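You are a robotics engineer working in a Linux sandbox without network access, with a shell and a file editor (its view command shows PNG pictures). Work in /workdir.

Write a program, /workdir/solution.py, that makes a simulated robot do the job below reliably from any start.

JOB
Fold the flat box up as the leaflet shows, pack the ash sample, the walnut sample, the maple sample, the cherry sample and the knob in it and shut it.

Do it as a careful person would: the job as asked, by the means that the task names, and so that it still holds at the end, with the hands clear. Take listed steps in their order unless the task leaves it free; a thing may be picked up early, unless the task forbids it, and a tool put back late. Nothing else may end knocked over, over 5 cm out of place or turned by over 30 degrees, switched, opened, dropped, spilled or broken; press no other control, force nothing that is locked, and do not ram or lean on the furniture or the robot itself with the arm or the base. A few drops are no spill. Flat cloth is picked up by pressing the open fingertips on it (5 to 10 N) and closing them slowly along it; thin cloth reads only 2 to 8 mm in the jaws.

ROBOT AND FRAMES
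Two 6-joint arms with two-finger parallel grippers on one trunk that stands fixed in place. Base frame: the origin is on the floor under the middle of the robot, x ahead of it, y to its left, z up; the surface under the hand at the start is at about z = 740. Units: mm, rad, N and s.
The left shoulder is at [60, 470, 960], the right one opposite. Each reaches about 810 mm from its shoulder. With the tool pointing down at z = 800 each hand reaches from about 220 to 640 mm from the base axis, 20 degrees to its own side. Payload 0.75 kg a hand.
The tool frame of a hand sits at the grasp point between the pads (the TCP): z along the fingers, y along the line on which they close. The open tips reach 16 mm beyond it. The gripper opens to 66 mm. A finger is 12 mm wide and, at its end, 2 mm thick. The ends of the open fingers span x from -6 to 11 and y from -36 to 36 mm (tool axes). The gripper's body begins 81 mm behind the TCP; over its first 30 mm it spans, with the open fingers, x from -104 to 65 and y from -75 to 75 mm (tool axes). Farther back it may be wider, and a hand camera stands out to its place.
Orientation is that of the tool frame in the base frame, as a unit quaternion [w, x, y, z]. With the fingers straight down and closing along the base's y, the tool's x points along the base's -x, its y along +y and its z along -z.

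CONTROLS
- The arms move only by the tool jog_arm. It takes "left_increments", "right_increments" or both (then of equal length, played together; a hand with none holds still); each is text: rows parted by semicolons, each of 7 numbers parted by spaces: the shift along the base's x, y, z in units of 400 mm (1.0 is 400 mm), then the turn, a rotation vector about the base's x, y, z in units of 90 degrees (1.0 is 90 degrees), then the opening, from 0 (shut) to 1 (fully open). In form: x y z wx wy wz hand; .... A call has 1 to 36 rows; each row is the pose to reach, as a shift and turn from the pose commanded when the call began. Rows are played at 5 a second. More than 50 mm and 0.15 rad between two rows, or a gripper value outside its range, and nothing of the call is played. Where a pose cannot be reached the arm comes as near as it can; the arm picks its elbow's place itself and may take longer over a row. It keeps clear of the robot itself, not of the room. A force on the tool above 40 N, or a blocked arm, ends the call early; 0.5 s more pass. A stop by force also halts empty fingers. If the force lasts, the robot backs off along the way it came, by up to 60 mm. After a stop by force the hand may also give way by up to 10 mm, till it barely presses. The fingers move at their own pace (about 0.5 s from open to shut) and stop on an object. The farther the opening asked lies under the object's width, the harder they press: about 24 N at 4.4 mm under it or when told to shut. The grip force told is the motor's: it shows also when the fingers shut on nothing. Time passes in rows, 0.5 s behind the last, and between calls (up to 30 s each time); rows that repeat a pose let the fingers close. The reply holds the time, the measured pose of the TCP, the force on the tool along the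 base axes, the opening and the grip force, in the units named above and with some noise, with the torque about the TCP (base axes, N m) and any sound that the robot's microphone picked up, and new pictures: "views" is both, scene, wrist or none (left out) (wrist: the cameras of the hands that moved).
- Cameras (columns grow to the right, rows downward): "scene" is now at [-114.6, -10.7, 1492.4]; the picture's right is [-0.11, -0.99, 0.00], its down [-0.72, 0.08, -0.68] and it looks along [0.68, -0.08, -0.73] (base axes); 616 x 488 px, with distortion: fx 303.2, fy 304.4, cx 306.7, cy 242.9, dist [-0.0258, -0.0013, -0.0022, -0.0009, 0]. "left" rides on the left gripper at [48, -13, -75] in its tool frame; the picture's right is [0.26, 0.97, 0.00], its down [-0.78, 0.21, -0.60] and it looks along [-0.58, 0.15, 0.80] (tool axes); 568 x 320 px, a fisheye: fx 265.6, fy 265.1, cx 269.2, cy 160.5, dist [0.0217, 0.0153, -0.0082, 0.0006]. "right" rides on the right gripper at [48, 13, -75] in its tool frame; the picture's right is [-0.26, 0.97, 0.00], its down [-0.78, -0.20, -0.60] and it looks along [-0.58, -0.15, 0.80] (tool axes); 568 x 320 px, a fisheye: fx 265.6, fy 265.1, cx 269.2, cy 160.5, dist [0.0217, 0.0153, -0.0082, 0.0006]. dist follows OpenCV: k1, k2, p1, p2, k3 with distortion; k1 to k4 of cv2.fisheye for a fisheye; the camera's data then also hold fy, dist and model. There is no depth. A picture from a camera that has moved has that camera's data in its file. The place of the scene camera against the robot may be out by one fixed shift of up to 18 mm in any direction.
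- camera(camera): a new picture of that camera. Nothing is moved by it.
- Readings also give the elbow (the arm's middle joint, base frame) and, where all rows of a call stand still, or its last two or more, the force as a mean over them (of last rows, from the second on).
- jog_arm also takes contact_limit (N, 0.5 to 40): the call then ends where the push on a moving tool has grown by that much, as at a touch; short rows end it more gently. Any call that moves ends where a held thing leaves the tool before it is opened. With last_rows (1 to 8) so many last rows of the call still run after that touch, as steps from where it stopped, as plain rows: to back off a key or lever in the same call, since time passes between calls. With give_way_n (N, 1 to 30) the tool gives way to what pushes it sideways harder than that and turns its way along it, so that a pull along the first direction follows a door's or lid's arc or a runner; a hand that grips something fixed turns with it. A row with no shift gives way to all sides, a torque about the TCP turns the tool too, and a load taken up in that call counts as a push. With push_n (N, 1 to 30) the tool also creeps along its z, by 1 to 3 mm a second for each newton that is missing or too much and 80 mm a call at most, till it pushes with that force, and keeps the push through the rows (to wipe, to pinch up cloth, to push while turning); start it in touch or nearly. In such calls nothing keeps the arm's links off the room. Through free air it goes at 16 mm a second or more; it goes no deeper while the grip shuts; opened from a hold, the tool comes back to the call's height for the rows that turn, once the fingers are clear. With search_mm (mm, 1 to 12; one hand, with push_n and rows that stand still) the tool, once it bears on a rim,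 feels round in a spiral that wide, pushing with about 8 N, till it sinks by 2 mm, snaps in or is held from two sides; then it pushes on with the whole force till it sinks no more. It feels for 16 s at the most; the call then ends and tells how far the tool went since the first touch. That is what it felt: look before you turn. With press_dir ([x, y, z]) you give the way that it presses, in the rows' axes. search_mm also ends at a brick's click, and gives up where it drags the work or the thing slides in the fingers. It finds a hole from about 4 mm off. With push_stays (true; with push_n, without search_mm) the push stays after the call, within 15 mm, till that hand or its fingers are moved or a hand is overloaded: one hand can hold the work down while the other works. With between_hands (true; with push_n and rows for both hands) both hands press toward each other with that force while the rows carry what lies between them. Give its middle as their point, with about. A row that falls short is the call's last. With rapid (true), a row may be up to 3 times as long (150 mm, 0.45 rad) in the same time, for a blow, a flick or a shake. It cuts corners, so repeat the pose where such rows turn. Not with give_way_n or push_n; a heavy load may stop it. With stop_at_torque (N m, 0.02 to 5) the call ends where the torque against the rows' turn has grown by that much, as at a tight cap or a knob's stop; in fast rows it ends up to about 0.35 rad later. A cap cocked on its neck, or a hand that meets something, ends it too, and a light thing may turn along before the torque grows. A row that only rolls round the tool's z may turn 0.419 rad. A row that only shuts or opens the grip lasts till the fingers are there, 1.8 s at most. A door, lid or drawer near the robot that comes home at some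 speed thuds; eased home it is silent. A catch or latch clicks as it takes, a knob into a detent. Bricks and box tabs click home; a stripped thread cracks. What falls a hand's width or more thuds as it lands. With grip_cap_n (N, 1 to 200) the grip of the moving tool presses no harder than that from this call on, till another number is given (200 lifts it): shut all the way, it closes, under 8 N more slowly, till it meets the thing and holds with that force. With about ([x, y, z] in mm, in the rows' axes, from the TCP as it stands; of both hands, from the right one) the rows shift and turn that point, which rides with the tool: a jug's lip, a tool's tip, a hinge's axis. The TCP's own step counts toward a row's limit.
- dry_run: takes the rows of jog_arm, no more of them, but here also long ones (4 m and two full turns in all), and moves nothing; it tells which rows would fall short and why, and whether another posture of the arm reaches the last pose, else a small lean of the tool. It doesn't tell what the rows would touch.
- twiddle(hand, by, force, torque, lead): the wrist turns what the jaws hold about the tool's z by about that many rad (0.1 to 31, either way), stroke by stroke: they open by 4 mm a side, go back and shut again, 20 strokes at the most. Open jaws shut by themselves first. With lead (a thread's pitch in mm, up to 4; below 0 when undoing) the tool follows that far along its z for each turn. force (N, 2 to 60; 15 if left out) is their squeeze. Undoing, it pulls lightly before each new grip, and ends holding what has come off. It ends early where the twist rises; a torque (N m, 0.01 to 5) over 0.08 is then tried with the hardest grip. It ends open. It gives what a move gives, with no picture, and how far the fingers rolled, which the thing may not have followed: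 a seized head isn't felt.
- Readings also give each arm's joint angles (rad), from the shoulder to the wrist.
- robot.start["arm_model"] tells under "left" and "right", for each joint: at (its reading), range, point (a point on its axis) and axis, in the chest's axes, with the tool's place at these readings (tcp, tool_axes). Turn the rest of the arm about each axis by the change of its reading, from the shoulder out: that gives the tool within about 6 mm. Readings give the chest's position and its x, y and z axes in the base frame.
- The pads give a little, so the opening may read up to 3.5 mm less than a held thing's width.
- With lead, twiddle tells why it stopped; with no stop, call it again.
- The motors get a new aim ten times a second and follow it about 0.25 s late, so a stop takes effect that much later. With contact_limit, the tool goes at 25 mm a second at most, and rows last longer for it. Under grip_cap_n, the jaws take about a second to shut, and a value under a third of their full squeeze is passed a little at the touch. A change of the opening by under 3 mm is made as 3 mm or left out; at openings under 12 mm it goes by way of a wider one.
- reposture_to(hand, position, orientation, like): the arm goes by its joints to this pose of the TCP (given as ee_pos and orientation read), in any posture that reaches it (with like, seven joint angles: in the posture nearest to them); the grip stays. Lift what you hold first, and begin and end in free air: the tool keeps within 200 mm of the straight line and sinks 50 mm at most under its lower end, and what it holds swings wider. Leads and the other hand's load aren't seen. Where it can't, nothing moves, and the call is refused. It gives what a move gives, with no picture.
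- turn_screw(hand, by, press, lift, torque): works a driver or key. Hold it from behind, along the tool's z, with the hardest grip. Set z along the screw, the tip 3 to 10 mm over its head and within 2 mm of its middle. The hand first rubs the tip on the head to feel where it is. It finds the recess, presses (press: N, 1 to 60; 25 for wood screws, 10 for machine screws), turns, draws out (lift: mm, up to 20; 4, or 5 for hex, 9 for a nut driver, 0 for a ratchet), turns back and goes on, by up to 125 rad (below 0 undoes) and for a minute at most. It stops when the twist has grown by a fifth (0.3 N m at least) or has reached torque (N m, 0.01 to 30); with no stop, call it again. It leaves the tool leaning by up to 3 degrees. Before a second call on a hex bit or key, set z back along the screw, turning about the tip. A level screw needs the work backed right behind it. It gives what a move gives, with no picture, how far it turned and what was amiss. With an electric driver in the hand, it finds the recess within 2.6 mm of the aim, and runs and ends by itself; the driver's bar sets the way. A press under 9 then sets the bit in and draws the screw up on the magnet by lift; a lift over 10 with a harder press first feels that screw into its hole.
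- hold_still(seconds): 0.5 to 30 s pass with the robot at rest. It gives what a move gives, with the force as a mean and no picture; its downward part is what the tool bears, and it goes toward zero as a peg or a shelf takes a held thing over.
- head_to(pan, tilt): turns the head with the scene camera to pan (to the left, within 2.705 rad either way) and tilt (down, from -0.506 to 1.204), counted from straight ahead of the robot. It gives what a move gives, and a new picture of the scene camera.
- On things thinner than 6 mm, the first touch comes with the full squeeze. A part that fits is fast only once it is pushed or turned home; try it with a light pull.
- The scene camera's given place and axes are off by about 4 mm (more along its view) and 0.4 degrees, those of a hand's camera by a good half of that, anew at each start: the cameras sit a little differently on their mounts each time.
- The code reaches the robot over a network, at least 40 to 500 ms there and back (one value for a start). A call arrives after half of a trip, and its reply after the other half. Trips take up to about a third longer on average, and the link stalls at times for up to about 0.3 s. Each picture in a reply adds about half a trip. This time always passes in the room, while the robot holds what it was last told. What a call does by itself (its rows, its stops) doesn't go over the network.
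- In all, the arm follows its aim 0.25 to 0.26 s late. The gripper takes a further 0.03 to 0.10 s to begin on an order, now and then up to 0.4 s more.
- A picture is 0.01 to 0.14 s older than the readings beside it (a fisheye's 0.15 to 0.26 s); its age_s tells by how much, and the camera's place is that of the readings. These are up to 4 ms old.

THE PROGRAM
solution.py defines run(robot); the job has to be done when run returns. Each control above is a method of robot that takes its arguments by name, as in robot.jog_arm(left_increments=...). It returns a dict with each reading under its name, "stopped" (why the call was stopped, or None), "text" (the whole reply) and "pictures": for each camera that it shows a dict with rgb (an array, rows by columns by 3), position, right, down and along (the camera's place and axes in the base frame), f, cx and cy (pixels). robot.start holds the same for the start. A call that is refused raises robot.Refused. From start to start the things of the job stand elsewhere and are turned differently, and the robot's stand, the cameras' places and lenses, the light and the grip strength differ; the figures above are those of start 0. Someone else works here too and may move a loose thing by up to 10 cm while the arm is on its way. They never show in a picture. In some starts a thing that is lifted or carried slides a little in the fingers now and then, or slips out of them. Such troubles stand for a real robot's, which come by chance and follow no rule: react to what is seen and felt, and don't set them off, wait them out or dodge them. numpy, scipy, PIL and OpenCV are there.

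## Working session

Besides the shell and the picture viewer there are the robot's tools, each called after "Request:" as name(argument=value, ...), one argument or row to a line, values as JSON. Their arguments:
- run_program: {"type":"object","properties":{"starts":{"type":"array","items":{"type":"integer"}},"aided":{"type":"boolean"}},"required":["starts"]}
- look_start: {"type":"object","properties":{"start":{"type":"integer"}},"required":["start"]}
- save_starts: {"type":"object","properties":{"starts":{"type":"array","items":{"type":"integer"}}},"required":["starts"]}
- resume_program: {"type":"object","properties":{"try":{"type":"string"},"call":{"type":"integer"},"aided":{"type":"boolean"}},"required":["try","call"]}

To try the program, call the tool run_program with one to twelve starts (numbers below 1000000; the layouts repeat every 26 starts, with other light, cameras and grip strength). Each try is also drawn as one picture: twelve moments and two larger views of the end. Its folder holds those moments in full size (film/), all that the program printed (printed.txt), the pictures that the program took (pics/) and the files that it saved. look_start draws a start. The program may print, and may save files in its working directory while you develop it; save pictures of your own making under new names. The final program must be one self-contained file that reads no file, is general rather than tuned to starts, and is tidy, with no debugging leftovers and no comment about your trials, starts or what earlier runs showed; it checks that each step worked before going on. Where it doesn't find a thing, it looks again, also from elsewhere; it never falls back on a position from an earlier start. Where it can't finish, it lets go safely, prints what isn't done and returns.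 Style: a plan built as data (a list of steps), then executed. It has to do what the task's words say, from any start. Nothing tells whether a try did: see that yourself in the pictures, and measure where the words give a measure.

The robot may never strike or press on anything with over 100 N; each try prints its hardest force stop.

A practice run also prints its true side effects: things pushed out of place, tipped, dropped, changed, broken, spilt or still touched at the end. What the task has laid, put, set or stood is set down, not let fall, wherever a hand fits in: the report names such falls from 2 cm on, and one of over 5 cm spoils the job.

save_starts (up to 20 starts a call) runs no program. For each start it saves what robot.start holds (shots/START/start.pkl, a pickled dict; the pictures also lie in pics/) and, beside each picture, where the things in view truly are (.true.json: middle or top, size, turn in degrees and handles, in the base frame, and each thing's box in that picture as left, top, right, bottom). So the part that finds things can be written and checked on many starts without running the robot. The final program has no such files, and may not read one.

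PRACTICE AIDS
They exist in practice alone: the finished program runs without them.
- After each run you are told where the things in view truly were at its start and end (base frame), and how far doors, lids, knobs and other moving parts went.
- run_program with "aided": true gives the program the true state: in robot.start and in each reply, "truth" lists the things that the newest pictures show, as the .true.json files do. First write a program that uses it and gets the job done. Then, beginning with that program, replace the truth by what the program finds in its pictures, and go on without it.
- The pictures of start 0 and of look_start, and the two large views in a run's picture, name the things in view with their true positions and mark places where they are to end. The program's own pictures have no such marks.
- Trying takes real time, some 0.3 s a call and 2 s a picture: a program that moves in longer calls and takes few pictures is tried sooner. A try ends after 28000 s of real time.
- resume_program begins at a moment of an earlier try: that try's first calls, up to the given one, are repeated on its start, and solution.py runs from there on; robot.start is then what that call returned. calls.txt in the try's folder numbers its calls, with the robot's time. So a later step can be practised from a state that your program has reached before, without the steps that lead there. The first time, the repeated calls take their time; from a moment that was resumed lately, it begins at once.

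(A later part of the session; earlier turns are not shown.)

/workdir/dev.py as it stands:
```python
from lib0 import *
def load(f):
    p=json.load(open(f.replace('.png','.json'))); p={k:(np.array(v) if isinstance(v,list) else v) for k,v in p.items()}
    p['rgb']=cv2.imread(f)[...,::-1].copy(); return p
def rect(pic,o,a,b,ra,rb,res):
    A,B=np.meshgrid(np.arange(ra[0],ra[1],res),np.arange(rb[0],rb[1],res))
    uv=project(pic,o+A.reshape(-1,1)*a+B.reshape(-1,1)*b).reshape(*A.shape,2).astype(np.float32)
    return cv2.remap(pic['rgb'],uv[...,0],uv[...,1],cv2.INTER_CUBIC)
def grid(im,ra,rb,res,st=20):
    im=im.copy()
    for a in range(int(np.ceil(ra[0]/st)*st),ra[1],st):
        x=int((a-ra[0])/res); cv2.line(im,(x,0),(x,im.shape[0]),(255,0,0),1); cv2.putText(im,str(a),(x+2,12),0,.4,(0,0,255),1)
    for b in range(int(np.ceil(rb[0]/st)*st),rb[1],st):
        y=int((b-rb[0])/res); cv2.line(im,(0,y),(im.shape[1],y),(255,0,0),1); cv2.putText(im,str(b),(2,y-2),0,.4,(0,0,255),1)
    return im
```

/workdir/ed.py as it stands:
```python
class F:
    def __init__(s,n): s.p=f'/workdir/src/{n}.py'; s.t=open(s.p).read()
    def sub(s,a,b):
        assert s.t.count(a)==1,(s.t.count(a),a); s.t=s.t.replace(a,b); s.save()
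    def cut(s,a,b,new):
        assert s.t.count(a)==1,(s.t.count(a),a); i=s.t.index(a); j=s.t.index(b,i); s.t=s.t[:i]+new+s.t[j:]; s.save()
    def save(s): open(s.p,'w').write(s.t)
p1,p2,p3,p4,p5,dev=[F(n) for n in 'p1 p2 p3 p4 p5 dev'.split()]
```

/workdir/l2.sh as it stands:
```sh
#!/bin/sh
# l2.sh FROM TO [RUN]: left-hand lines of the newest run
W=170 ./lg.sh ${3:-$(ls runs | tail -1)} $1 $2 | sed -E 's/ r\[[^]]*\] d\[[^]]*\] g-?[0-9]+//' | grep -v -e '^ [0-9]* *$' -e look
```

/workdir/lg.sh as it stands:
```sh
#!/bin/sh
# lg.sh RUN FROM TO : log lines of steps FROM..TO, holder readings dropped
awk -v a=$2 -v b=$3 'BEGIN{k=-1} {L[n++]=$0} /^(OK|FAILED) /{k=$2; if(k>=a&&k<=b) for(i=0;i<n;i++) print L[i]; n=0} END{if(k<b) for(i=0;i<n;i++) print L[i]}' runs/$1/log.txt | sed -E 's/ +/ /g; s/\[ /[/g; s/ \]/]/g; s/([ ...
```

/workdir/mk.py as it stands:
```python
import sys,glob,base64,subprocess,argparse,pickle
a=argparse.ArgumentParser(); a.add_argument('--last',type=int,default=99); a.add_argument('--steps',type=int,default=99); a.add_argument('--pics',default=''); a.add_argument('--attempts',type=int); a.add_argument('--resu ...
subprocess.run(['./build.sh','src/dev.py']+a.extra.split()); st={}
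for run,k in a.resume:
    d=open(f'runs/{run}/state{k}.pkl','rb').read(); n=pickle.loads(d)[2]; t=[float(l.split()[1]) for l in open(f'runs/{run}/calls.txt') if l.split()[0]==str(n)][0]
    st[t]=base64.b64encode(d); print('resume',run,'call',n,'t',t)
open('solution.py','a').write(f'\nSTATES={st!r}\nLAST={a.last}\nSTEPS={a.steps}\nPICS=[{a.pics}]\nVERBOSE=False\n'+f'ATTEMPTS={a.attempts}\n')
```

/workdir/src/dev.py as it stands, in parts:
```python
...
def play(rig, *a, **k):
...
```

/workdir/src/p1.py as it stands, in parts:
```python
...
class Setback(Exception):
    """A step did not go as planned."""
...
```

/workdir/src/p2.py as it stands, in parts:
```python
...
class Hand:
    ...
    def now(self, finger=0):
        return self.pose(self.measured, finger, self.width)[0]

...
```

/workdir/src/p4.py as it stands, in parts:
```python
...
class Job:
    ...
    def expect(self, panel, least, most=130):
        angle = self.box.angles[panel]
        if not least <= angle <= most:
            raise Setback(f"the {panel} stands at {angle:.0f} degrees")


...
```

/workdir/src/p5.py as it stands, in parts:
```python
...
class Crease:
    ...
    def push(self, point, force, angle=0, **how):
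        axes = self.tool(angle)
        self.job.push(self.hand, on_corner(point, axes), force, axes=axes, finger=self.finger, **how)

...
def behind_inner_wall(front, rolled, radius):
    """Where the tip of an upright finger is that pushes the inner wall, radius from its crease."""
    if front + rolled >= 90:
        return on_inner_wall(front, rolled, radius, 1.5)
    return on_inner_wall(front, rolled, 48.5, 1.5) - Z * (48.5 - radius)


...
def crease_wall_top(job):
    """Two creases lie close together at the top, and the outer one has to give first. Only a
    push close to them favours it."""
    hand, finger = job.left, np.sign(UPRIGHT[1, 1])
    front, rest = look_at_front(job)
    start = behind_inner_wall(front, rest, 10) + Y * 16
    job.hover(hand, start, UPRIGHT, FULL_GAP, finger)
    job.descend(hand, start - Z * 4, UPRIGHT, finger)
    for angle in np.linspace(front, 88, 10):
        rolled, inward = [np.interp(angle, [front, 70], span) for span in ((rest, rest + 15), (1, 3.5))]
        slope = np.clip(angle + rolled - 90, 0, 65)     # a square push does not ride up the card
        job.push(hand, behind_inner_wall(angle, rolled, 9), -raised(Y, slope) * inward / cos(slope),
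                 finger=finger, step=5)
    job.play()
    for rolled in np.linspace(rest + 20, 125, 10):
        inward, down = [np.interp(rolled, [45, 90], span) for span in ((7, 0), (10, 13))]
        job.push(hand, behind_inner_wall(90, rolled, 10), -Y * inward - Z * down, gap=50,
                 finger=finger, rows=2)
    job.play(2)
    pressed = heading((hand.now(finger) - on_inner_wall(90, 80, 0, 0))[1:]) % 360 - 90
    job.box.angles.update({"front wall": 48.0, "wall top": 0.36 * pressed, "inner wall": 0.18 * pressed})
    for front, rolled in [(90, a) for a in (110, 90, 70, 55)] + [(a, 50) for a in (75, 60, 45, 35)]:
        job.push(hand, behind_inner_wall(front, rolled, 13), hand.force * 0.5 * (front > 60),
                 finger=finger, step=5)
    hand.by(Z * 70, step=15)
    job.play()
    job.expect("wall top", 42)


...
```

Request:
resume_program(
  try="070_start206",
  call=352,
  aided=true,
)

```text
start 206: the program ran to its end; ended at 861 s after 92 calls; force stops 0; side effects: none; picture: runs/076_start206/film.png
truly, at the start (base frame, mm): flat box middle [488.0, -236.0, 741.0], turned -177.0 degrees; ash sample middle [342.0, 50.0, 749.0], turned -97.0 degrees; flat box inside top [488.0, -237.0, 743.0], turned -177.0 degrees; walnut sample middle [476.0, 36.0, 749.0], turned -89.0 degrees; maple sample middle [596.0, 90.0, 749.0], turned -92.0 degrees; cherry sample middle [390.0, 139.0, 749.0], turned -105.0 degrees; knob middle [559.0, 10.0, 754.0], turned -127.0 degrees; flat box right side middle [371.0, -241.0, 741.0], turned to 0.0 degrees (shut 90.0, open 0.0); flat box right front ear middle [366.0, -123.0, 741.0], turned to -0.0 degrees (shut 90.0, open 0.0); flat box front wall middle [482.0, -118.0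, 741.0], turned to -0.0 degrees (shut 90.0, open 0.0); flat box wall top middle [481.0, -90.0, 741.0], turned to -0.0 degrees (shut 90.0, open 0.0); flat box inner wall middle [480.0, -61.0, 741.0], turned to -0.0 degrees (shut 90.0, open 0.0); flat box right back ear middle [376.0, -357.0, 741.0], turned to 0.0 degrees (shut 90.0, open 0.0); flat box back wall middle [493.0, -353.0, 741.0], turned to -0.0 degrees (shut 90.0, open 0.0); flat box left side middle [605.0, -230.0, 741.0], turned to 0.0 degrees (shut 90.0, open 0.0); flat box left front ear middle [599.0, -113.0, 741.0], turned to -0.0 degrees (shut 90.0, open 0.0)
truly, at the end (base frame, mm): flat box middle [417.0, 31.0, 742.0], turned 178.0 degrees; ash sample middle [398.0, 300.0, 749.0], turned 180.0 degrees; flat box inside top [417.0, 30.0, 743.0], turned 178.0 degrees; walnut sample middle [471.0, 302.0, 749.0], turned 180.0 degrees; maple sample middle [542.0, 301.0, 749.0], turned 179.0 degrees; cherry sample middle [326.0, 302.0, 749.0], turned 180.0 degrees; knob middle [614.0, 299.0, 754.0], turned -176.0 degrees; flat box lid flap middle [404.0, -305.0, 742.0], turned to 0.0 degrees (shut 90.0, open 0.0); flat box right lid wing middle [301.0, -197.0, 742.0], turned to 0.0 degrees (shut 90.0, open 0.0); flat box lid middle [408.0, -198.0, 741.0], turned to 0.0 degrees (shut 90.0, open 0.0); flat box inner wall middle [421.0, 140.0, 808.0], turned to 49.9 degrees (shut 90.0, open 0.0); flat box right front ear middle [354.0, 126.0, 771.0], turned to 82.0 degrees (shut 90.0, open 0.0); flat box front wall middle [421.0, 139.0, 762.0], turned to 51.4 degrees (shut 90.0, open 0.0); flat box left lid wing middle [515.0, -205.0, 742.0], turned to 0.1 degrees (shut 90.0, open 0.0); flat box left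 front ear middle [485.0, 119.0, 769.0], turned to 85.9 degrees (shut 90.0, open 0.0); flat box back wall middle [413.0, -86.0, 741.0], turned to -0.0 degrees (shut 90.0, open 0.0)
truly, parts that move: flat box right side turns from 90 (shut) to 0 (open) degrees: 0 at the start, 0 to 89.5 on the way, 81.7 at the end; flat box right front ear turns from 90 (shut) to 0 (open) degrees: -0 at the start, -0 to 114.4 on the way, 82 at the end; flat box front wall turns from 90 (shut) to 0 (open) degrees: -0 at the start, -0 to 90.6 on the way, 51.4 at the end; flat box wall top turns from 90 (shut) to 0 (open) degrees: -0 at the start, -0 to 60.3 on the way, 27.3 at the end; flat box inner wall turns from 90 (shut) to 0 (open) degrees: -0 at the start, -0 to 119.4 on the way, 49.9 at the end; flat box right back ear turns from 90 (shut) to 0 (open) degrees: 0 at the start, 0 to 90.9 on the way, 90.7 at the end; flat box back wall turns from 90 (shut) to 0 (open) degrees: -0 at the start, -0.3 to -0 on the way, -0 at the end; flat box left side turns from 90 (shut) to 0 (open) degrees: 0 at the start, 0 to 90 on the way, 85.3 at the end
roll the inner wall over the ears: the inner wall does not lie against the front wall
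roll the inner wall over the ears: the inner wall does not lie against the front wall
FAILED 10 roll the inner wall over the ears call 444 t 861.3 cpu 4 iw=50 ns=82 wt=27 nfe=82
```

```bash
cd /workdir && python3 st10.py 076; ./l2.sh 9 11 | grep -v pics | tail -32
```

```text
076/206 None None | fw91 wt11 iw43 e92 r10 o4 dz2 | fw91 wt59 iw72 e94 r14 o3 dz1 rest wt29 iw38
 STOP 393 stopped in row 5 (left hand): the held thing left the tool; the commanded pose is now the measured one
 394 l[1.3 84.7 12.5] d[1.3 0.7 0.5] g18 iw=110 fw=89 
 395 l[2.3 87.7 12.7] d[2.3 1.7 0.7] g8 iw=119 
 396 l[2.1 69.3 19.2] d[2.1 -2.7 5.2] g61 iw=68 wt=34 fw=76 
 397 l[0.4 66.5 88.6] d[0.4 -5.5 4.6] g60 fw=52 ffe=86 nfe=85 
roll the inner wall over the ears: the inner wall does not lie against the front wall
 400 l[0.1 62.4 192.4] d[0.6 -5.9 3.9] g64 fs=88 
 402 l[-83.9 287.6 171.2] d[4.8 -5.3 10.8] g64 
 406 l[-87.8 294.2 161.1] d[0.9 1.3 0.7] g64 
 416 l[-2.5 136.8 121.3] d[-2.5 -3 -2.2] g64 [413.6 37 -0.8]
 419 l[-1 138.5 75.2] d[-1 -1.3 1.7] g64 
 420 l[3.6 91 45.8] d[3.6 -2.5 9.9] g65 iw=77 fs=90 wt=37 fw=85 ffe=89 nfe=114 
 421 l[4 75.2 44.7] d[4 -4.5 18.5] g39 iw=89 wt=25 fw=89 
 422 l[-1 100.2 29.3] d[-1 5.4 -7.7] g66 iw=64 wt=30 fw=42 ffe=87 nfe=84 
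 423 l[2.6 93.3 20.7] d[2.6 13.7 -5.5] g40 iw=67 wt=27 fw=63 nfe=86 
 424 l[4.9 97.6 16.3] d[4.9 18 2.8] g38 iw=75 fw=57 [414.9 35 -1.2]
 425 l[6.1 102.4 12] d[6.1 18.4 0] g38 wt=32 fw=49 nfe=83 
 426 l[8.9 104.4 10.3] d[8.9 18.4 -1.7] g38 iw=79 fw=45 [416.4 33.4 -2.1]
 427 l[13.9 104.8 21.2] d[13.9 18.8 9.2] g14 iw=30 wt=25 fw=60 [417.7 31.8 -2.7]
 428 l[14.3 104.7 21.2] d[14.3 18.7 9.2] g14 
 429 l[17.9 106.8 14.6] d[17.9 24.8 2.6] g22 iw=42 wt=32 fw=52 
 430 l[18.1 100.2 17] d[18.1 14.2 5] g13 iw=31 fs=88 wt=20 fw=65 nfe=85 
 431 l[18.1 100.3 17] d[18.1 14.3 5] g13 
 432 l[18 100.3 17] d[18 14.3 5] g13 
 433 l[5 77.9 12.9] d[5 5.9 -1.1] g60 iw=49 wt=26 fw=63 
 434 l[1 73.7 79.5] d[1 1.7 -4.5] g60 fw=52 nfe=82 
roll the inner wall over the ears: the inner wall does not lie against the front wall
 437 l[-2.6 81.6 176] d[2.7 2.8 -3.4] g66 ns=82 
 438 fs=85 
 439 l[-97.5 298.6 163.5] d[4.9 2.6 3.1] g66 
 443 l[-102.3 296.5 159.8] d[0.1 0.5 -0.5] g66 
FAILED 10 roll the inner wall over the ears call 444 t 861.3 cpu 4 iw=50 ns=82 wt=27 nfe=82
```

```bash
cd /workdir; python3 - <<'E'
from ed import *
p5.sub("behind_inner_wall(angle, rolled, 9), -raised","behind_inner_wall(angle, rolled, 7), -raised")
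p5.sub("start = behind_inner_wall(front, rest, 10) + Y * 16","start = behind_inner_wall(front, rest, 7) + Y * 16")
p5.sub('''    for rolled in np.linspace(rest + 20, 125, 10):
        inward, down = [np.interp(rolled, [45, 90], span) for span in ((7, 0), (10, 13))]
        job.push(hand, behind_inner_wall(90, rolled, 10), -Y * inward - Z * down, gap=50,
''','''    for share, rolled in np.linspace((0, rest + 20), (1, 125), 10):
        inward, down = [np.interp(share, [0.1, 0.7], span) for span in ((7, 0), (10, 15))]
        job.push(hand, behind_inner_wall(90, rolled, 7), -Y * inward - Z * down, gap=50,
''')
E
python3 mk.py --resume 070_start206 8 --resume 063_start104 8 --last 11 --attempts 1
```

```text
resume 070_start206 call 352 t 666.3
resume 063_start104 call 364 t 778.0
```

Request:
resume_program(
  try="070_start206",
  call=352,
  aided=true,
)

```text
start 206: the program ran to its end; ended at 759 s after 40 calls; force stops 0; side effects: none; picture: runs/077_start206/film.png
truly, at the start (base frame, mm): flat box middle [488.0, -236.0, 741.0], turned -177.0 degrees; ash sample middle [342.0, 50.0, 749.0], turned -97.0 degrees; flat box inside top [488.0, -237.0, 743.0], turned -177.0 degrees; walnut sample middle [476.0, 36.0, 749.0], turned -89.0 degrees; maple sample middle [596.0, 90.0, 749.0], turned -92.0 degrees; cherry sample middle [390.0, 139.0, 749.0], turned -105.0 degrees; knob middle [559.0, 10.0, 754.0], turned -127.0 degrees; flat box right side middle [371.0, -241.0, 741.0], turned to 0.0 degrees (shut 90.0, open 0.0); flat box right front ear middle [366.0, -123.0, 741.0], turned to -0.0 degrees (shut 90.0, open 0.0); flat box front wall middle [482.0, -118.0, 741.0], turned to -0.0 degrees (shut 90.0, open 0.0); flat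 box wall top middle [481.0, -90.0, 741.0], turned to -0.0 degrees (shut 90.0, open 0.0); flat box inner wall middle [480.0, -61.0, 741.0], turned to -0.0 degrees (shut 90.0, open 0.0); flat box right back ear middle [376.0, -357.0, 741.0], turned to 0.0 degrees (shut 90.0, open 0.0); flat box back wall middle [493.0, -353.0, 741.0], turned to -0.0 degrees (shut 90.0, open 0.0); flat box left side middle [605.0, -230.0, 741.0], turned to 0.0 degrees (shut 90.0, open 0.0); flat box left front ear middle [599.0, -113.0, 741.0], turned to -0.0 degrees (shut 90.0, open 0.0)
truly, at the end (base frame, mm): flat box middle [411.0, 39.0, 742.0], turned -180.0 degrees; ash sample middle [398.0, 300.0, 749.0], turned 180.0 degrees; flat box inside top [411.0, 37.0, 743.0], turned -180.0 degrees; walnut sample middle [471.0, 302.0, 749.0], turned 180.0 degrees; maple sample middle [542.0, 301.0, 749.0], turned 179.0 degrees; cherry sample middle [326.0, 302.0, 749.0], turned 180.0 degrees; knob middle [614.0, 299.0, 754.0], turned -176.0 degrees; flat box lid flap middle [412.0, -298.0, 742.0], turned to 0.0 degrees (shut 90.0, open 0.0); flat box inner wall middle [411.0, 157.0, 812.0], turned to 30.0 degrees (shut 90.0, open 0.0); flat box right lid wing middle [305.0, -194.0, 742.0], turned to 0.0 degrees (shut 90.0, open 0.0); flat box wall top middle [411.0, 163.0, 785.0], turned to 24.4 degrees (shut 90.0, open 0.0); flat box lid middle [412.0, -190.0, 741.0], turned to 0.0 degrees (shut 90.0, open 0.0); flat box right front ear middle [346.0, 130.0, 769.0], turned to 83.3 degrees (shut 90.0, open 0.0); flat box front wall middle [411.0, 147.0, 762.0], turned to 51.3 degrees (shut 90.0, open 0.0); flat box left lid wing middle [519.0, -193.0, 742.0], turned to 0.1 degrees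 (shut 90.0, open 0.0); flat box left front ear middle [475.0, 129.0, 769.0], turned to 86.0 degrees (shut 90.0, open 0.0)
truly, parts that move: flat box right side turns from 90 (shut) to 0 (open) degrees: 0 at the start, 0 to 89.3 on the way, 84.9 at the end; flat box right front ear turns from 90 (shut) to 0 (open) degrees: -0 at the start, -0 to 104.4 on the way, 83.3 at the end; flat box front wall turns from 90 (shut) to 0 (open) degrees: -0 at the start, -0 to 91.4 on the way, 51.3 at the end; flat box wall top turns from 90 (shut) to 0 (open) degrees: -0 at the start, -0 to 49.5 on the way, 24.4 at the end; flat box inner wall turns from 90 (shut) to 0 (open) degrees: -0 at the start, -0 to 49.7 on the way, 30 at the end; flat box right back ear turns from 90 (shut) to 0 (open) degrees: 0 at the start, 0 to 90.9 on the way, 90.7 at the end; flat box back wall turns from 90 (shut) to 0 (open) degrees: -0 at the start, -0.1 to 0.1 on the way, -0 at the end; flat box left side turns from 90 (shut) to 0 (open) degrees: 0 at the start, 0 to 89 on the way, 85.9 at the end
crease the top of the front wall: the wall top stands at 30 degrees
FAILED 9 crease the top of the front wall call 392 t 759.3 cpu 2 fbe=95 nbe=91 iw=30 fs=86 ns=85 wt=24 fw=51 ffe=86 nfe=83
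```

```bash
cd /workdir && python3 st10.py 077; ./l2.sh 9 11 | grep -v pics | tail -22
```

```text
077/206 None None | fw91 wt10 iw40 e92 r8 o4 dz2 | fw91 wt50 iw50 e113 r10 o4 dz9 RETRY rest wt24 iw30
 353 l[11.5 147.1 250.3] d[7.3 -1.9 19] g44 fbe=95 nbe=91 iw=30 fs=89 ns=84 wt=3 fw=44 ffe=86 nfe=82 [410.9 39.3 -0.5]
 354 fs=86 fw=42 [398.6 6.6 1]
 355 l[-78.1 289 182.9] d[6 -4 22.5] g66 
 359 l[-81.6 293.6 160.7] d[2.5 0.6 0.4] g66 
 365 ns=89 nfe=86 
 366 [414.4 40 -0.1]
 367 ns=87 nfe=84 
 368 [413 40.8 -0.1]
 377 l[-4.6 126.6 113.4] d[-4.6 -3.8 -4.5] g66 
 380 l[-2.8 129.8 54.6] d[-2.8 -0.6 -1.3] g66 
 381 l[-2.2 131 48.1] d[-2.2 0.7 0.2] g66 
 382 l[3 52.3 68] d[3 0.7 2.1] g66 iw=40 wt=10 fw=91 ffe=92 nfe=91 
 383 l[3 49.2 58.8] d[3 -3.3 8.7] g50 iw=50 wt=50 ffe=113 nfe=104 
 384 l[4.7 119.2 124.2] d[4.7 3.1 2.2] g50 iw=30 ns=85 wt=24 fw=52 ffe=86 
crease the top of the front wall: the wall top stands at 30 degrees
 385 l[9 125.2 226.5] d[4.5 3.5 2.3] g64 nfe=83 
 386 [411.5 38.9 0.1]
 387 l[-78.1 294.5 167.8] d[6.9 1.3 7.4] g64 
 391 l[-85 296.1 163.6] d[-0 2.9 3.2] g64 
FAILED 9 crease the top of the front wall call 392 t 759.3 cpu 2 fbe=95 nbe=91 iw=30 fs=86 ns=85 wt=24 fw=51 ffe=86 nfe=83
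```

```bash
cd /workdir; python3 - <<'E'
from ed import *
p5.sub('''    for share, rolled in np.linspace((0, rest + 20), (1, 125), 10):
        inward, down = [np.interp(share, [0.1, 0.7], span) for span in ((7, 0), (10, 15))]
        job.push(hand, behind_inner_wall(90, rolled, 7), -Y * inward - Z * down, gap=50,
                 finger=finger, rows=2)
    job.play(2)
''','''    for first, tug in ((rest + 20, 0), (90, 0), (90, -1.5)):
        for rolled in np.arange(first, 130, 9):
            inward, down = [np.interp(rolled, [50, 90], span) for span in ((7, tug), (10, 15))]
            job.push(hand, behind_inner_wall(90, rolled, 7), -Y * inward - Z * down, gap=50,
                     finger=finger, rows=2)
        job.play(2)
        creased = hand.now()[2] < 54
        if creased:
            break
        job.push(hand, behind_inner_wall(86, 80, 7), -5 * Z, finger=finger, rows=4)     # frees a pinned ear
        job.play(1)
''')
p5.sub('''    job.expect("wall top", 42)
''','''    if not creased:
        raise Setback("the top of the wall has not given way")
''')
E
python3 mk.py --resume 070_start206 8 --resume 063_start104 8 --last 11 --attempts 1; sed -n '/^def crease_wall_top/,/^def roll_past/p' src/p5.py
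```

```text
resume 070_start206 call 352 t 666.3
resume 063_start104 call 364 t 778.0
def crease_wall_top(job):
    """Two creases lie close together at the top, and the outer one has to give first. Only a
    push close to them favours it."""
    hand, finger = job.left, np.sign(UPRIGHT[1, 1])
    front, rest = look_at_front(job)
    start = behind_inner_wall(front, rest, 7) + Y * 16
    job.hover(hand, start, UPRIGHT, FULL_GAP, finger)
    job.descend(hand, start - Z * 4, UPRIGHT, finger)
    for angle in np.linspace(front, 88, 10):
        rolled, inward = [np.interp(angle, [front, 70], span) for span in ((rest, rest + 15), (1, 3.5))]
        slope = np.clip(angle + rolled - 90, 0, 65)     # a square push does not ride up the card
        job.push(hand, behind_inner_wall(angle, rolled, 7), -raised(Y, slope) * inward / cos(slope),
                 finger=finger, step=5)
    job.play()
    for first, tug in ((rest + 20, 0), (90, 0), (90, -1.5)):
        for rolled in np.arange(first, 130, 9):
            inward, down = [np.interp(rolled, [50, 90], span) for span in ((7, tug), (10, 15))]
            job.push(hand, behind_inner_wall(90, rolled, 7), -Y * inward - Z * down, gap=50,
                     finger=finger, rows=2)
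        job.play(2)
        creased = hand.now()[2] < 54
        if creased:
            break
        job.push(hand, behind_inner_wall(86, 80, 7), -5 * Z, finger=finger, rows=4)     # frees a pinned ear
        job.play(1)
    pressed = heading((hand.now(finger) - on_inner_wall(90, 80, 0, 0))[1:]) % 360 - 90
    job.box.angles.update({"front wall": 48.0, "wall top": 0.36 * pressed, "inner wall": 0.18 * pressed})
    for front, rolled in [(90, a) for a in (110, 90, 70, 55)] + [(a, 50) for a in (75, 60, 45, 35)]:
        job.push(hand, behind_inner_wall(front, rolled, 13), hand.force * 0.5 * (front > 60),
                 finger=finger, step=5)
    hand.by(Z * 70, step=15)
    job.play()
    if not creased:
        raise Setback("the top of the wall has not given way")


def roll_past_ears(job, finger, front, rest):
```

Request:
resume_program(
  try="070_start206",
  call=352,
  aided=true,
)

```text
start 206: the program ran to its end; ended at 794 s after 66 calls; force stops 0; side effects: sample box is still touched; picture: runs/078_start206/film.png
truly, at the start (base frame, mm): flat box middle [488.0, -236.0, 741.0], turned -177.0 degrees; ash sample middle [342.0, 50.0, 749.0], turned -97.0 degrees; flat box inside top [488.0, -237.0, 743.0], turned -177.0 degrees; walnut sample middle [476.0, 36.0, 749.0], turned -89.0 degrees; maple sample middle [596.0, 90.0, 749.0], turned -92.0 degrees; cherry sample middle [390.0, 139.0, 749.0], turned -105.0 degrees; knob middle [559.0, 10.0, 754.0], turned -127.0 degrees; flat box right side middle [371.0, -241.0, 741.0], turned to 0.0 degrees (shut 90.0, open 0.0); flat box right front ear middle [366.0, -123.0, 741.0], turned to -0.0 degrees (shut 90.0, open 0.0); flat box front wall middle [482.0, -118.0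, 741.0], turned to -0.0 degrees (shut 90.0, open 0.0); flat box wall top middle [481.0, -90.0, 741.0], turned to -0.0 degrees (shut 90.0, open 0.0); flat box inner wall middle [480.0, -61.0, 741.0], turned to -0.0 degrees (shut 90.0, open 0.0); flat box right back ear middle [376.0, -357.0, 741.0], turned to 0.0 degrees (shut 90.0, open 0.0); flat box back wall middle [493.0, -353.0, 741.0], turned to -0.0 degrees (shut 90.0, open 0.0); flat box left side middle [605.0, -230.0, 741.0], turned to 0.0 degrees (shut 90.0, open 0.0); flat box left front ear middle [599.0, -113.0, 741.0], turned to -0.0 degrees (shut 90.0, open 0.0)
truly, at the end (base frame, mm): flat box middle [414.0, 37.0, 741.0], turned 179.0 degrees; ash sample middle [398.0, 300.0, 749.0], turned 180.0 degrees; flat box inside top [414.0, 35.0, 743.0], turned 179.0 degrees; walnut sample middle [471.0, 302.0, 749.0], turned 180.0 degrees; maple sample middle [542.0, 301.0, 749.0], turned 179.0 degrees; cherry sample middle [326.0, 302.0, 749.0], turned 180.0 degrees; knob middle [614.0, 299.0, 754.0], turned -176.0 degrees; flat box wall top middle [415.0, 125.0, 793.0], turned to 89.5 degrees (shut 90.0, open 0.0); flat box back wall middle [412.0, -80.0, 741.0], turned to 0.0 degrees (shut 90.0, open 0.0); flat box left back ear middle [475.0, -50.0, 767.0], turned to 94.6 degrees (shut 90.0, open 0.0); flat box right back ear middle [349.0, -50.0, 767.0], turned to 90.7 degrees (shut 90.0, open 0.0); flat box inner wall middle [415.0, 121.0, 767.0], turned to 89.7 degrees (shut 90.0, open 0.0); flat box front wall middle [416.0, 129.0, 767.0], turned to 89.4 degrees (shut 90.0, open 0.0); flat box left front ear middle [478.0, 124.0, 767.0], turned to 89.6 degrees (shut 90.0, open 0.0); flat box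 left side middle [505.0, 35.0, 767.0], turned to 89.8 degrees (shut 90.0, open 0.0); flat box right front ear middle [353.0, 126.0, 767.0], turned to 89.6 degrees (shut 90.0, open 0.0)
truly, parts that move: flat box right side turns from 90 (shut) to 0 (open) degrees: 0 at the start, 0 to 89.5 on the way, 87.2 at the end; flat box right front ear turns from 90 (shut) to 0 (open) degrees: -0 at the start, -0 to 93.6 on the way, 89.6 at the end; flat box front wall turns from 90 (shut) to 0 (open) degrees: -0 at the start, -0 to 90.6 on the way, 89.4 at the end; flat box wall top turns from 90 (shut) to 0 (open) degrees: -0 at the start, -0 to 95.5 on the way, 89.5 at the end; flat box inner wall turns from 90 (shut) to 0 (open) degrees: -0 at the start, -0 to 109.4 on the way, 89.7 at the end; flat box right back ear turns from 90 (shut) to 0 (open) degrees: 0 at the start, 0 to 90.9 on the way, 90.7 at the end; flat box back wall turns from 90 (shut) to 0 (open) degrees: -0 at the start, -0 to -0 on the way, 0 at the end; flat box left side turns from 90 (shut) to 0 (open) degrees: 0 at the start, 0 to 89.9 on the way, 89.8 at the end
```

```bash
cd /workdir && python3 st10.py 078; ./l2.sh 9 11 | grep -v pics | tail -32 | head -32
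```

```text
078/206 None None | fw91 wt10 iw39 e91 r8 o4 dz3 | fw88 wt80 iw60 e91 r13 o3 dz-3 rest wt41 iw32
 382 l[3.6 52.4 68.5] d[3.6 1 2.6] g66 iw=39 wt=10 fw=91 ffe=91 nfe=91 
 383 l[2.4 50.4 46.7] d[2.4 -2.2 -3.1] g49 iw=60 fs=88 wt=80 fw=88 
 384 l[5.7 118.7 125.6] d[5.7 2.6 3.7] g50 iw=32 wt=41 fw=50 ffe=86 
OK 9 crease the top of the front wall call 384 t 738.5 cpu 2 fbe=95 nbe=91 iw=32 fs=88 ns=87 wt=41 fw=50 ffe=86 nfe=89
 386 l[5.6 162 131.3] d[5.6 3.2 3.3] g66 
 389 l[2.9 160.6 80] d[2.9 1.7 2] g66 
 390 l[-3.4 87.2 42.1] d[-3.4 -3.4 -2.6] g66 iw=47 wt=66 fw=90 ffe=90 nfe=94 
 391 l[-2.9 77.2 26.2] d[-2.9 -0.6 -4] g40 iw=58 wt=78 fw=87 nfe=89 
 392 l[-1 81.5 10.1] d[-1 1.9 -3.4] g25 iw=64 fs=90 wt=96 
 393 l[-0.6 82.8 10.1] d[-0.6 -1.2 -1.9] g22 iw=75 wt=88 
 394 l[0.1 88.9 11] d[0.1 2.9 -1] g8 iw=109 wt=71 fw=90 
 395 l[-2.2 68 14.6] d[-2.2 -4 0.6] g60 
 396 l[-3.3 70 81.6] d[-3.3 -2 -2.4] g60 
OK 10 roll the inner wall over the ears call 398 t 762.1 cpu 2 iw=108 fs=90 wt=70 fw=90 ffe=90
 399 l[-1.9 88.2 73.8] d[-1.9 -0.8 -0.2] g35 
 402 l[-0.2 87 24.8] d[-0.2 -2 0.8] g35 
 403 l[-0.5 87.3 15.3] d[-0.5 -1.7 -0.7] g35 
 404 l[-3.1 89.4 12.1] d[-3.1 0.4 -3.9] g9 
 405 l[-3.1 89.3 12] d[0 -0 -0.1] g9 
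 406 l[-3.1 89.4 11.8] d[0 0.1 -0.2] g9 
 407 l[-3.1 89.1 11.5] d[-0 -0.3 -0.3] g9 iw=106 wt=74 
 408 l[-3.1 89.1 10.9] d[-0.1 -0 -0.5] g9 iw=102 wt=78 
 >> 409 heard: click, click
 409 l[-3.2 89.1 9.6] d[-0 0 -1.3] g9 
 410 l[-5.1 91.9 5.9] d[-1.9 2.8 -3.7] g35 iw=100 
 411 l[-2.5 89.3 80.3] d[0.6 0.2 0.6] g35 
 412 l[-0.2 87.6 85] d[-0.2 2.6 -4] g66 
 415 l[2.8 84.4 68.2] d[2.8 -0.6 2.2] g66 
 416 l[1.4 87.1 59.1] d[1.4 2.1 1.1] g66 
 417 l[1.6 86.3 54.8] d[1.6 1.3 0.8] g66 iw=90 wt=90 
 418 l[1.7 86.9 91.9] d[0.1 0.6 -2.1] g66 
OK 11 lock the tabs call 418 t 793.8 cpu 0 iw=90 wt=90
```

```bash
cd /workdir; python3 - <<'E'
from ed import *
p5.sub("np.arange(first, 130, 9)","np.linspace(first, 125, 9)")
E
python3 mk.py --last 11
```

```text
(no output)
```

Request:
run_program(
  starts=[104,206,111,200,204,205,209,1004,1005,66,2001,2002],
  aided=true,
)

```text
start 104: the program ran to its end; ended at 890 s after 417 calls; force stops 0; side effects: sample box is still touched; picture: runs/079_start104/film.png
truly, at the start (base frame, mm): flat box middle [487.0, -220.0, 741.0], turned 165.0 degrees; ash sample middle [352.0, 46.0, 749.0], turned -116.0 degrees; flat box inside top [486.0, -222.0, 743.0], turned 165.0 degrees; walnut sample middle [488.0, 50.0, 749.0], turned -113.0 degrees; maple sample middle [623.0, 78.0, 749.0], turned -93.0 degrees; cherry sample middle [423.0, 172.0, 749.0], turned -74.0 degrees; knob middle [562.0, 181.0, 754.0], turned -76.0 degrees; flat box right side middle [373.0, -190.0, 741.0], turned to 0.0 degrees (shut 90.0, open 0.0); flat box right front ear middle [403.0, -77.0, 741.0], turned to -0.0 degrees (shut 90.0, open 0.0); flat box right back ear middle [344.0, -303.0, 741.0], turned to 0.0 degrees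 (shut 90.0, open 0.0); flat box front wall middle [517.0, -107.0, 741.0], turned to -0.0 degrees (shut 90.0, open 0.0); flat box wall top middle [524.0, -79.0, 741.0], turned to -0.0 degrees (shut 90.0, open 0.0); flat box inner wall middle [531.0, -51.0, 741.0], turned to -0.0 degrees (shut 90.0, open 0.0); flat box back wall middle [457.0, -333.0, 741.0], turned to -0.0 degrees (shut 90.0, open 0.0); flat box right lid wing middle [324.0, -418.0, 741.0], turned to 0.0 degrees (shut 90.0, open 0.0); flat box left side middle [600.0, -250.0, 741.0], turned to 0.0 degrees (shut 90.0, open 0.0)
truly, at the end (base frame, mm): flat box middle [413.0, 35.0, 741.0], turned 180.0 degrees; ash sample middle [395.0, 303.0, 749.0], turned 180.0 degrees; flat box inside top [413.0, 33.0, 743.0], turned 180.0 degrees; walnut sample middle [539.0, 302.0, 749.0], turned 180.0 degrees; maple sample middle [611.0, 300.0, 749.0], turned 180.0 degrees; cherry sample middle [325.0, 306.0, 749.0], turned 180.0 degrees; knob middle [466.0, 302.0, 754.0], turned -136.0 degrees; flat box wall top middle [414.0, 123.0, 793.0], turned to 90.3 degrees (shut 90.0, open 0.0); flat box back wall middle [412.0, -82.0, 741.0], turned to 0.0 degrees (shut 90.0, open 0.0); flat box left back ear middle [476.0, -53.0, 767.0], turned to 91.7 degrees (shut 90.0, open 0.0); flat box right back ear middle [350.0, -52.0, 767.0], turned to 91.2 degrees (shut 90.0, open 0.0); flat box inner wall middle [414.0, 120.0, 767.0], turned to 88.9 degrees (shut 90.0, open 0.0); flat box front wall middle [414.0, 127.0, 767.0], turned to 89.4 degrees (shut 90.0, open 0.0); flat box right front ear middle [352.0, 124.0, 767.0], turned to 89.6 degrees (shut 90.0, open 0.0); flat box left side middle [505.0, 34.0, 767.0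], turned to 90.1 degrees (shut 90.0, open 0.0); flat box left front ear middle [476.0, 123.0, 767.0], turned to 89.6 degrees (shut 90.0, open 0.0)
truly, parts that move: flat box right side turns from 90 (shut) to 0 (open) degrees: 0 at the start, 0 to 156.2 on the way, 88 at the end; flat box right front ear turns from 90 (shut) to 0 (open) degrees: -0 at the start, -61.9 to 158.4 on the way, 89.6 at the end; flat box right back ear turns from 90 (shut) to 0 (open) degrees: 0 at the start, -61.9 to 172 on the way, 91.2 at the end; flat box front wall turns from 90 (shut) to 0 (open) degrees: -0 at the start, -0 to 91.2 on the way, 89.4 at the end; flat box wall top turns from 90 (shut) to 0 (open) degrees: -0 at the start, -0 to 98.4 on the way, 90.3 at the end; flat box inner wall turns from 90 (shut) to 0 (open) degrees: -0 at the start, -0 to 109.5 on the way, 88.9 at the end; flat box back wall turns from 90 (shut) to 0 (open) degrees: -0 at the start, -0.1 to -0 on the way, 0 at the end; flat box right lid wing turns from 90 (shut) to 0 (open) degrees: 0 at the start, 0 to 0.1 on the way, 0 at the end

start 206: the program ran to its end; ended at 726 s after 382 calls; force stops 0; side effects: sample box is still touched; picture: runs/079_start206/film.png
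truly, at the start (base frame, mm): flat box middle [488.0, -236.0, 741.0], turned -177.0 degrees; ash sample middle [342.0, 50.0, 749.0], turned -97.0 degrees; flat box inside top [488.0, -237.0, 743.0], turned -177.0 degrees; walnut sample middle [476.0, 36.0, 749.0], turned -89.0 degrees; maple sample middle [596.0, 90.0, 749.0], turned -92.0 degrees; cherry sample middle [390.0, 139.0, 749.0], turned -105.0 degrees; knob middle [559.0, 10.0, 754.0], turned -127.0 degrees; flat box right side middle [371.0, -241.0, 741.0], turned to 0.0 degrees (shut 90.0, open 0.0); flat box right front ear middle [366.0, -123.0, 741.0], turned to -0.0 degrees (shut 90.0, open 0.0); flat box front wall middle [482.0, -118.0, 741.0], turned to -0.0 degrees (shut 90.0, open 0.0); flat box wall top middle [481.0, -90.0, 741.0], turned to -0.0 degrees (shut 90.0, open 0.0); flat box inner wall middle [480.0, -61.0, 741.0], turned to -0.0 degrees (shut 90.0, open 0.0); flat box right back ear middle [376.0, -357.0, 741.0], turned to 0.0 degrees (shut 90.0, open 0.0); flat box back wall middle [493.0, -353.0, 741.0], turned to -0.0 degrees (shut 90.0, open 0.0); flat box left side middle [605.0, -230.0, 741.0], turned to 0.0 degrees (shut 90.0, open 0.0); flat box left front ear middle [599.0, -113.0, 741.0], turned to -0.0 degrees (shut 90.0, open 0.0)
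truly, at the end (base frame, mm): flat box middle [413.0, 34.0, 741.0], turned 179.0 degrees; ash sample middle [400.0, 300.0, 749.0], turned 180.0 degrees; flat box inside top [413.0, 33.0, 743.0], turned 179.0 degrees; walnut sample middle [469.0, 301.0, 749.0], turned 179.0 degrees; maple sample middle [543.0, 302.0, 749.0], turned 180.0 degrees; cherry sample middle [327.0, 301.0, 749.0], turned 179.0 degrees; knob middle [615.0, 298.0, 754.0], turned -175.0 degrees; flat box wall top middle [414.0, 123.0, 793.0], turned to 88.8 degrees (shut 90.0, open 0.0); flat box back wall middle [412.0, -83.0, 742.0], turned to 0.0 degrees (shut 90.0, open 0.0); flat box left back ear middle [475.0, -54.0, 767.0], turned to 90.9 degrees (shut 90.0, open 0.0); flat box right back ear middle [350.0, -53.0, 767.0], turned to 89.9 degrees (shut 90.0, open 0.0); flat box inner wall middle [414.0, 119.0, 768.0], turned to 90.4 degrees (shut 90.0, open 0.0); flat box front wall middle [414.0, 126.0, 767.0], turned to 89.4 degrees (shut 90.0, open 0.0); flat box left front ear middle [477.0, 122.0, 767.0], turned to 89.6 degrees (shut 90.0, open 0.0); flat box right front ear middle [352.0, 124.0, 767.0], turned to 89.6 degrees (shut 90.0, open 0.0); flat box right side middle [322.0, 35.0, 767.0], turned to 90.0 degrees (shut 90.0, open 0.0)
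truly, parts that move: flat box right side turns from 90 (shut) to 0 (open) degrees: 0 at the start, 0 to 158 on the way, 90 at the end; flat box right front ear turns from 90 (shut) to 0 (open) degrees: -0 at the start, -68.4 to 161 on the way, 89.6 at the end; flat box front wall turns from 90 (shut) to 0 (open) degrees: -0 at the start, -0 to 91.2 on the way, 89.4 at the end; flat box wall top turns from 90 (shut) to 0 (open) degrees: -0 at the start, -0 to 98.5 on the way, 88.8 at the end; flat box inner wall turns from 90 (shut) to 0 (open) degrees: -0 at the start, -0 to 109.6 on the way, 90.4 at the end; flat box right back ear turns from 90 (shut) to 0 (open) degrees: 0 at the start, -68.3 to 172 on the way, 89.9 at the end; flat box back wall turns from 90 (shut) to 0 (open) degrees: -0 at the start, -0.1 to -0 on the way, 0 at the end; flat box left side turns from 90 (shut) to 0 (open) degrees: 0 at the start, 0 to 153.8 on the way, 89.9 at the end

start 111: the program ran to its end; ended at 764 s after 410 calls; force stops 0; side effects: sample box is still touched; picture: runs/079_start111/film.png
truly, at the start (base frame, mm): flat box middle [393.0, -172.0, 741.0], turned -159.0 degrees; ash sample middle [307.0, 120.0, 749.0], turned -89.0 degrees; flat box inside top [393.0, -173.0, 743.0], turned -159.0 degrees; walnut sample middle [440.0, 120.0, 749.0], turned -90.0 degrees; maple sample middle [543.0, 63.0, 749.0], turned -109.0 degrees; cherry sample middle [380.0, 211.0, 749.0], turned -80.0 degrees; knob middle [553.0, 140.0, 754.0], turned -112.0 degrees; flat box right front ear middle [241.0, -104.0, 741.0], turned to -0.0 degrees (shut 90.0, open 0.0); flat box front wall middle [351.0, -62.0, 741.0], turned to -0.0 degrees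 (shut 90.0, open 0.0); flat box wall top middle [340.0, -35.0, 741.0], turned to -0.0 degrees (shut 90.0, open 0.0); flat box inner wall middle [330.0, -9.0, 741.0], turned to -0.0 degrees (shut 90.0, open 0.0); flat box right side middle [283.0, -214.0, 741.0], turned to 0.0 degrees (shut 90.0, open 0.0); flat box left front ear middle [460.0, -20.0, 741.0], turned to -0.0 degrees (shut 90.0, open 0.0); flat box left side middle [502.0, -130.0, 741.0], turned to 0.0 degrees (shut 90.0, open 0.0); flat box right back ear middle [326.0, -323.0, 741.0], turned to 0.0 degrees (shut 90.0, open 0.0); flat box back wall middle [435.0, -281.0, 741.0], turned to -0.0 degrees (shut 90.0, open 0.0)
truly, at the end (base frame, mm): flat box middle [407.0, 35.0, 741.0], turned 180.0 degrees; ash sample middle [395.0, 304.0, 749.0], turned -180.0 degrees; flat box inside top [407.0, 34.0, 743.0], turned 180.0 degrees; walnut sample middle [466.0, 305.0, 749.0], turned 180.0 degrees; maple sample middle [611.0, 306.0, 749.0], turned -180.0 degrees; cherry sample middle [324.0, 304.0, 749.0], turned 180.0 degrees; knob middle [541.0, 305.0, 754.0], turned -168.0 degrees; flat box wall top middle [407.0, 124.0, 792.0], turned to 91.7 degrees (shut 90.0, open 0.0); flat box back wall middle [407.0, -82.0, 741.0], turned to 0.0 degrees (shut 90.0, open 0.0); flat box right back ear middle [344.0, -53.0, 767.0], turned to 88.7 degrees (shut 90.0, open 0.0); flat box left back ear middle [470.0, -53.0, 767.0], turned to 91.1 degrees (shut 90.0, open 0.0); flat box inner wall middle [407.0, 120.0, 767.0], turned to 87.5 degrees (shut 90.0, open 0.0); flat box front wall middle [407.0, 127.0, 767.0], turned to 89.4 degrees (shut 90.0, open 0.0); flat box right front ear middle [345.0, 124.0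, 767.0], turned to 89.6 degrees (shut 90.0, open 0.0); flat box left front ear middle [470.0, 123.0, 767.0], turned to 89.6 degrees (shut 90.0, open 0.0); flat box right side middle [316.0, 36.0, 767.0], turned to 90.0 degrees (shut 90.0, open 0.0)
truly, parts that move: flat box right front ear turns from 90 (shut) to 0 (open) degrees: -0 at the start, -69.1 to 156.9 on the way, 89.6 at the end; flat box front wall turns from 90 (shut) to 0 (open) degrees: -0 at the start, -0 to 91.8 on the way, 89.4 at the end; flat box wall top turns from 90 (shut) to 0 (open) degrees: -0 at the start, -0 to 98.2 on the way, 91.7 at the end; flat box inner wall turns from 90 (shut) to 0 (open) degrees: -0 at the start, -0 to 109.3 on the way, 87.5 at the end; flat box right side turns from 90 (shut) to 0 (open) degrees: 0 at the start, 0 to 158.2 on the way, 90 at the end; flat box left front ear turns from 90 (shut) to 0 (open) degrees: -0 at the start, -75.2 to 161.7 on the way, 89.6 at the end; flat box left side turns from 90 (shut) to 0 (open) degrees: 0 at the start, 0 to 160.1 on the way, 90 at the end; flat box right back ear turns from 90 (shut) to 0 (open) degrees: 0 at the start, -69 to 170.6 on the way, 88.7 at the end
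crease the top of the front wall: the top of the wall has not given way

start 200: the program ran to its end; ended at 903 s after 427 calls; force stops 0; side effects: sample box is still touched; picture: runs/079_start200/film.png
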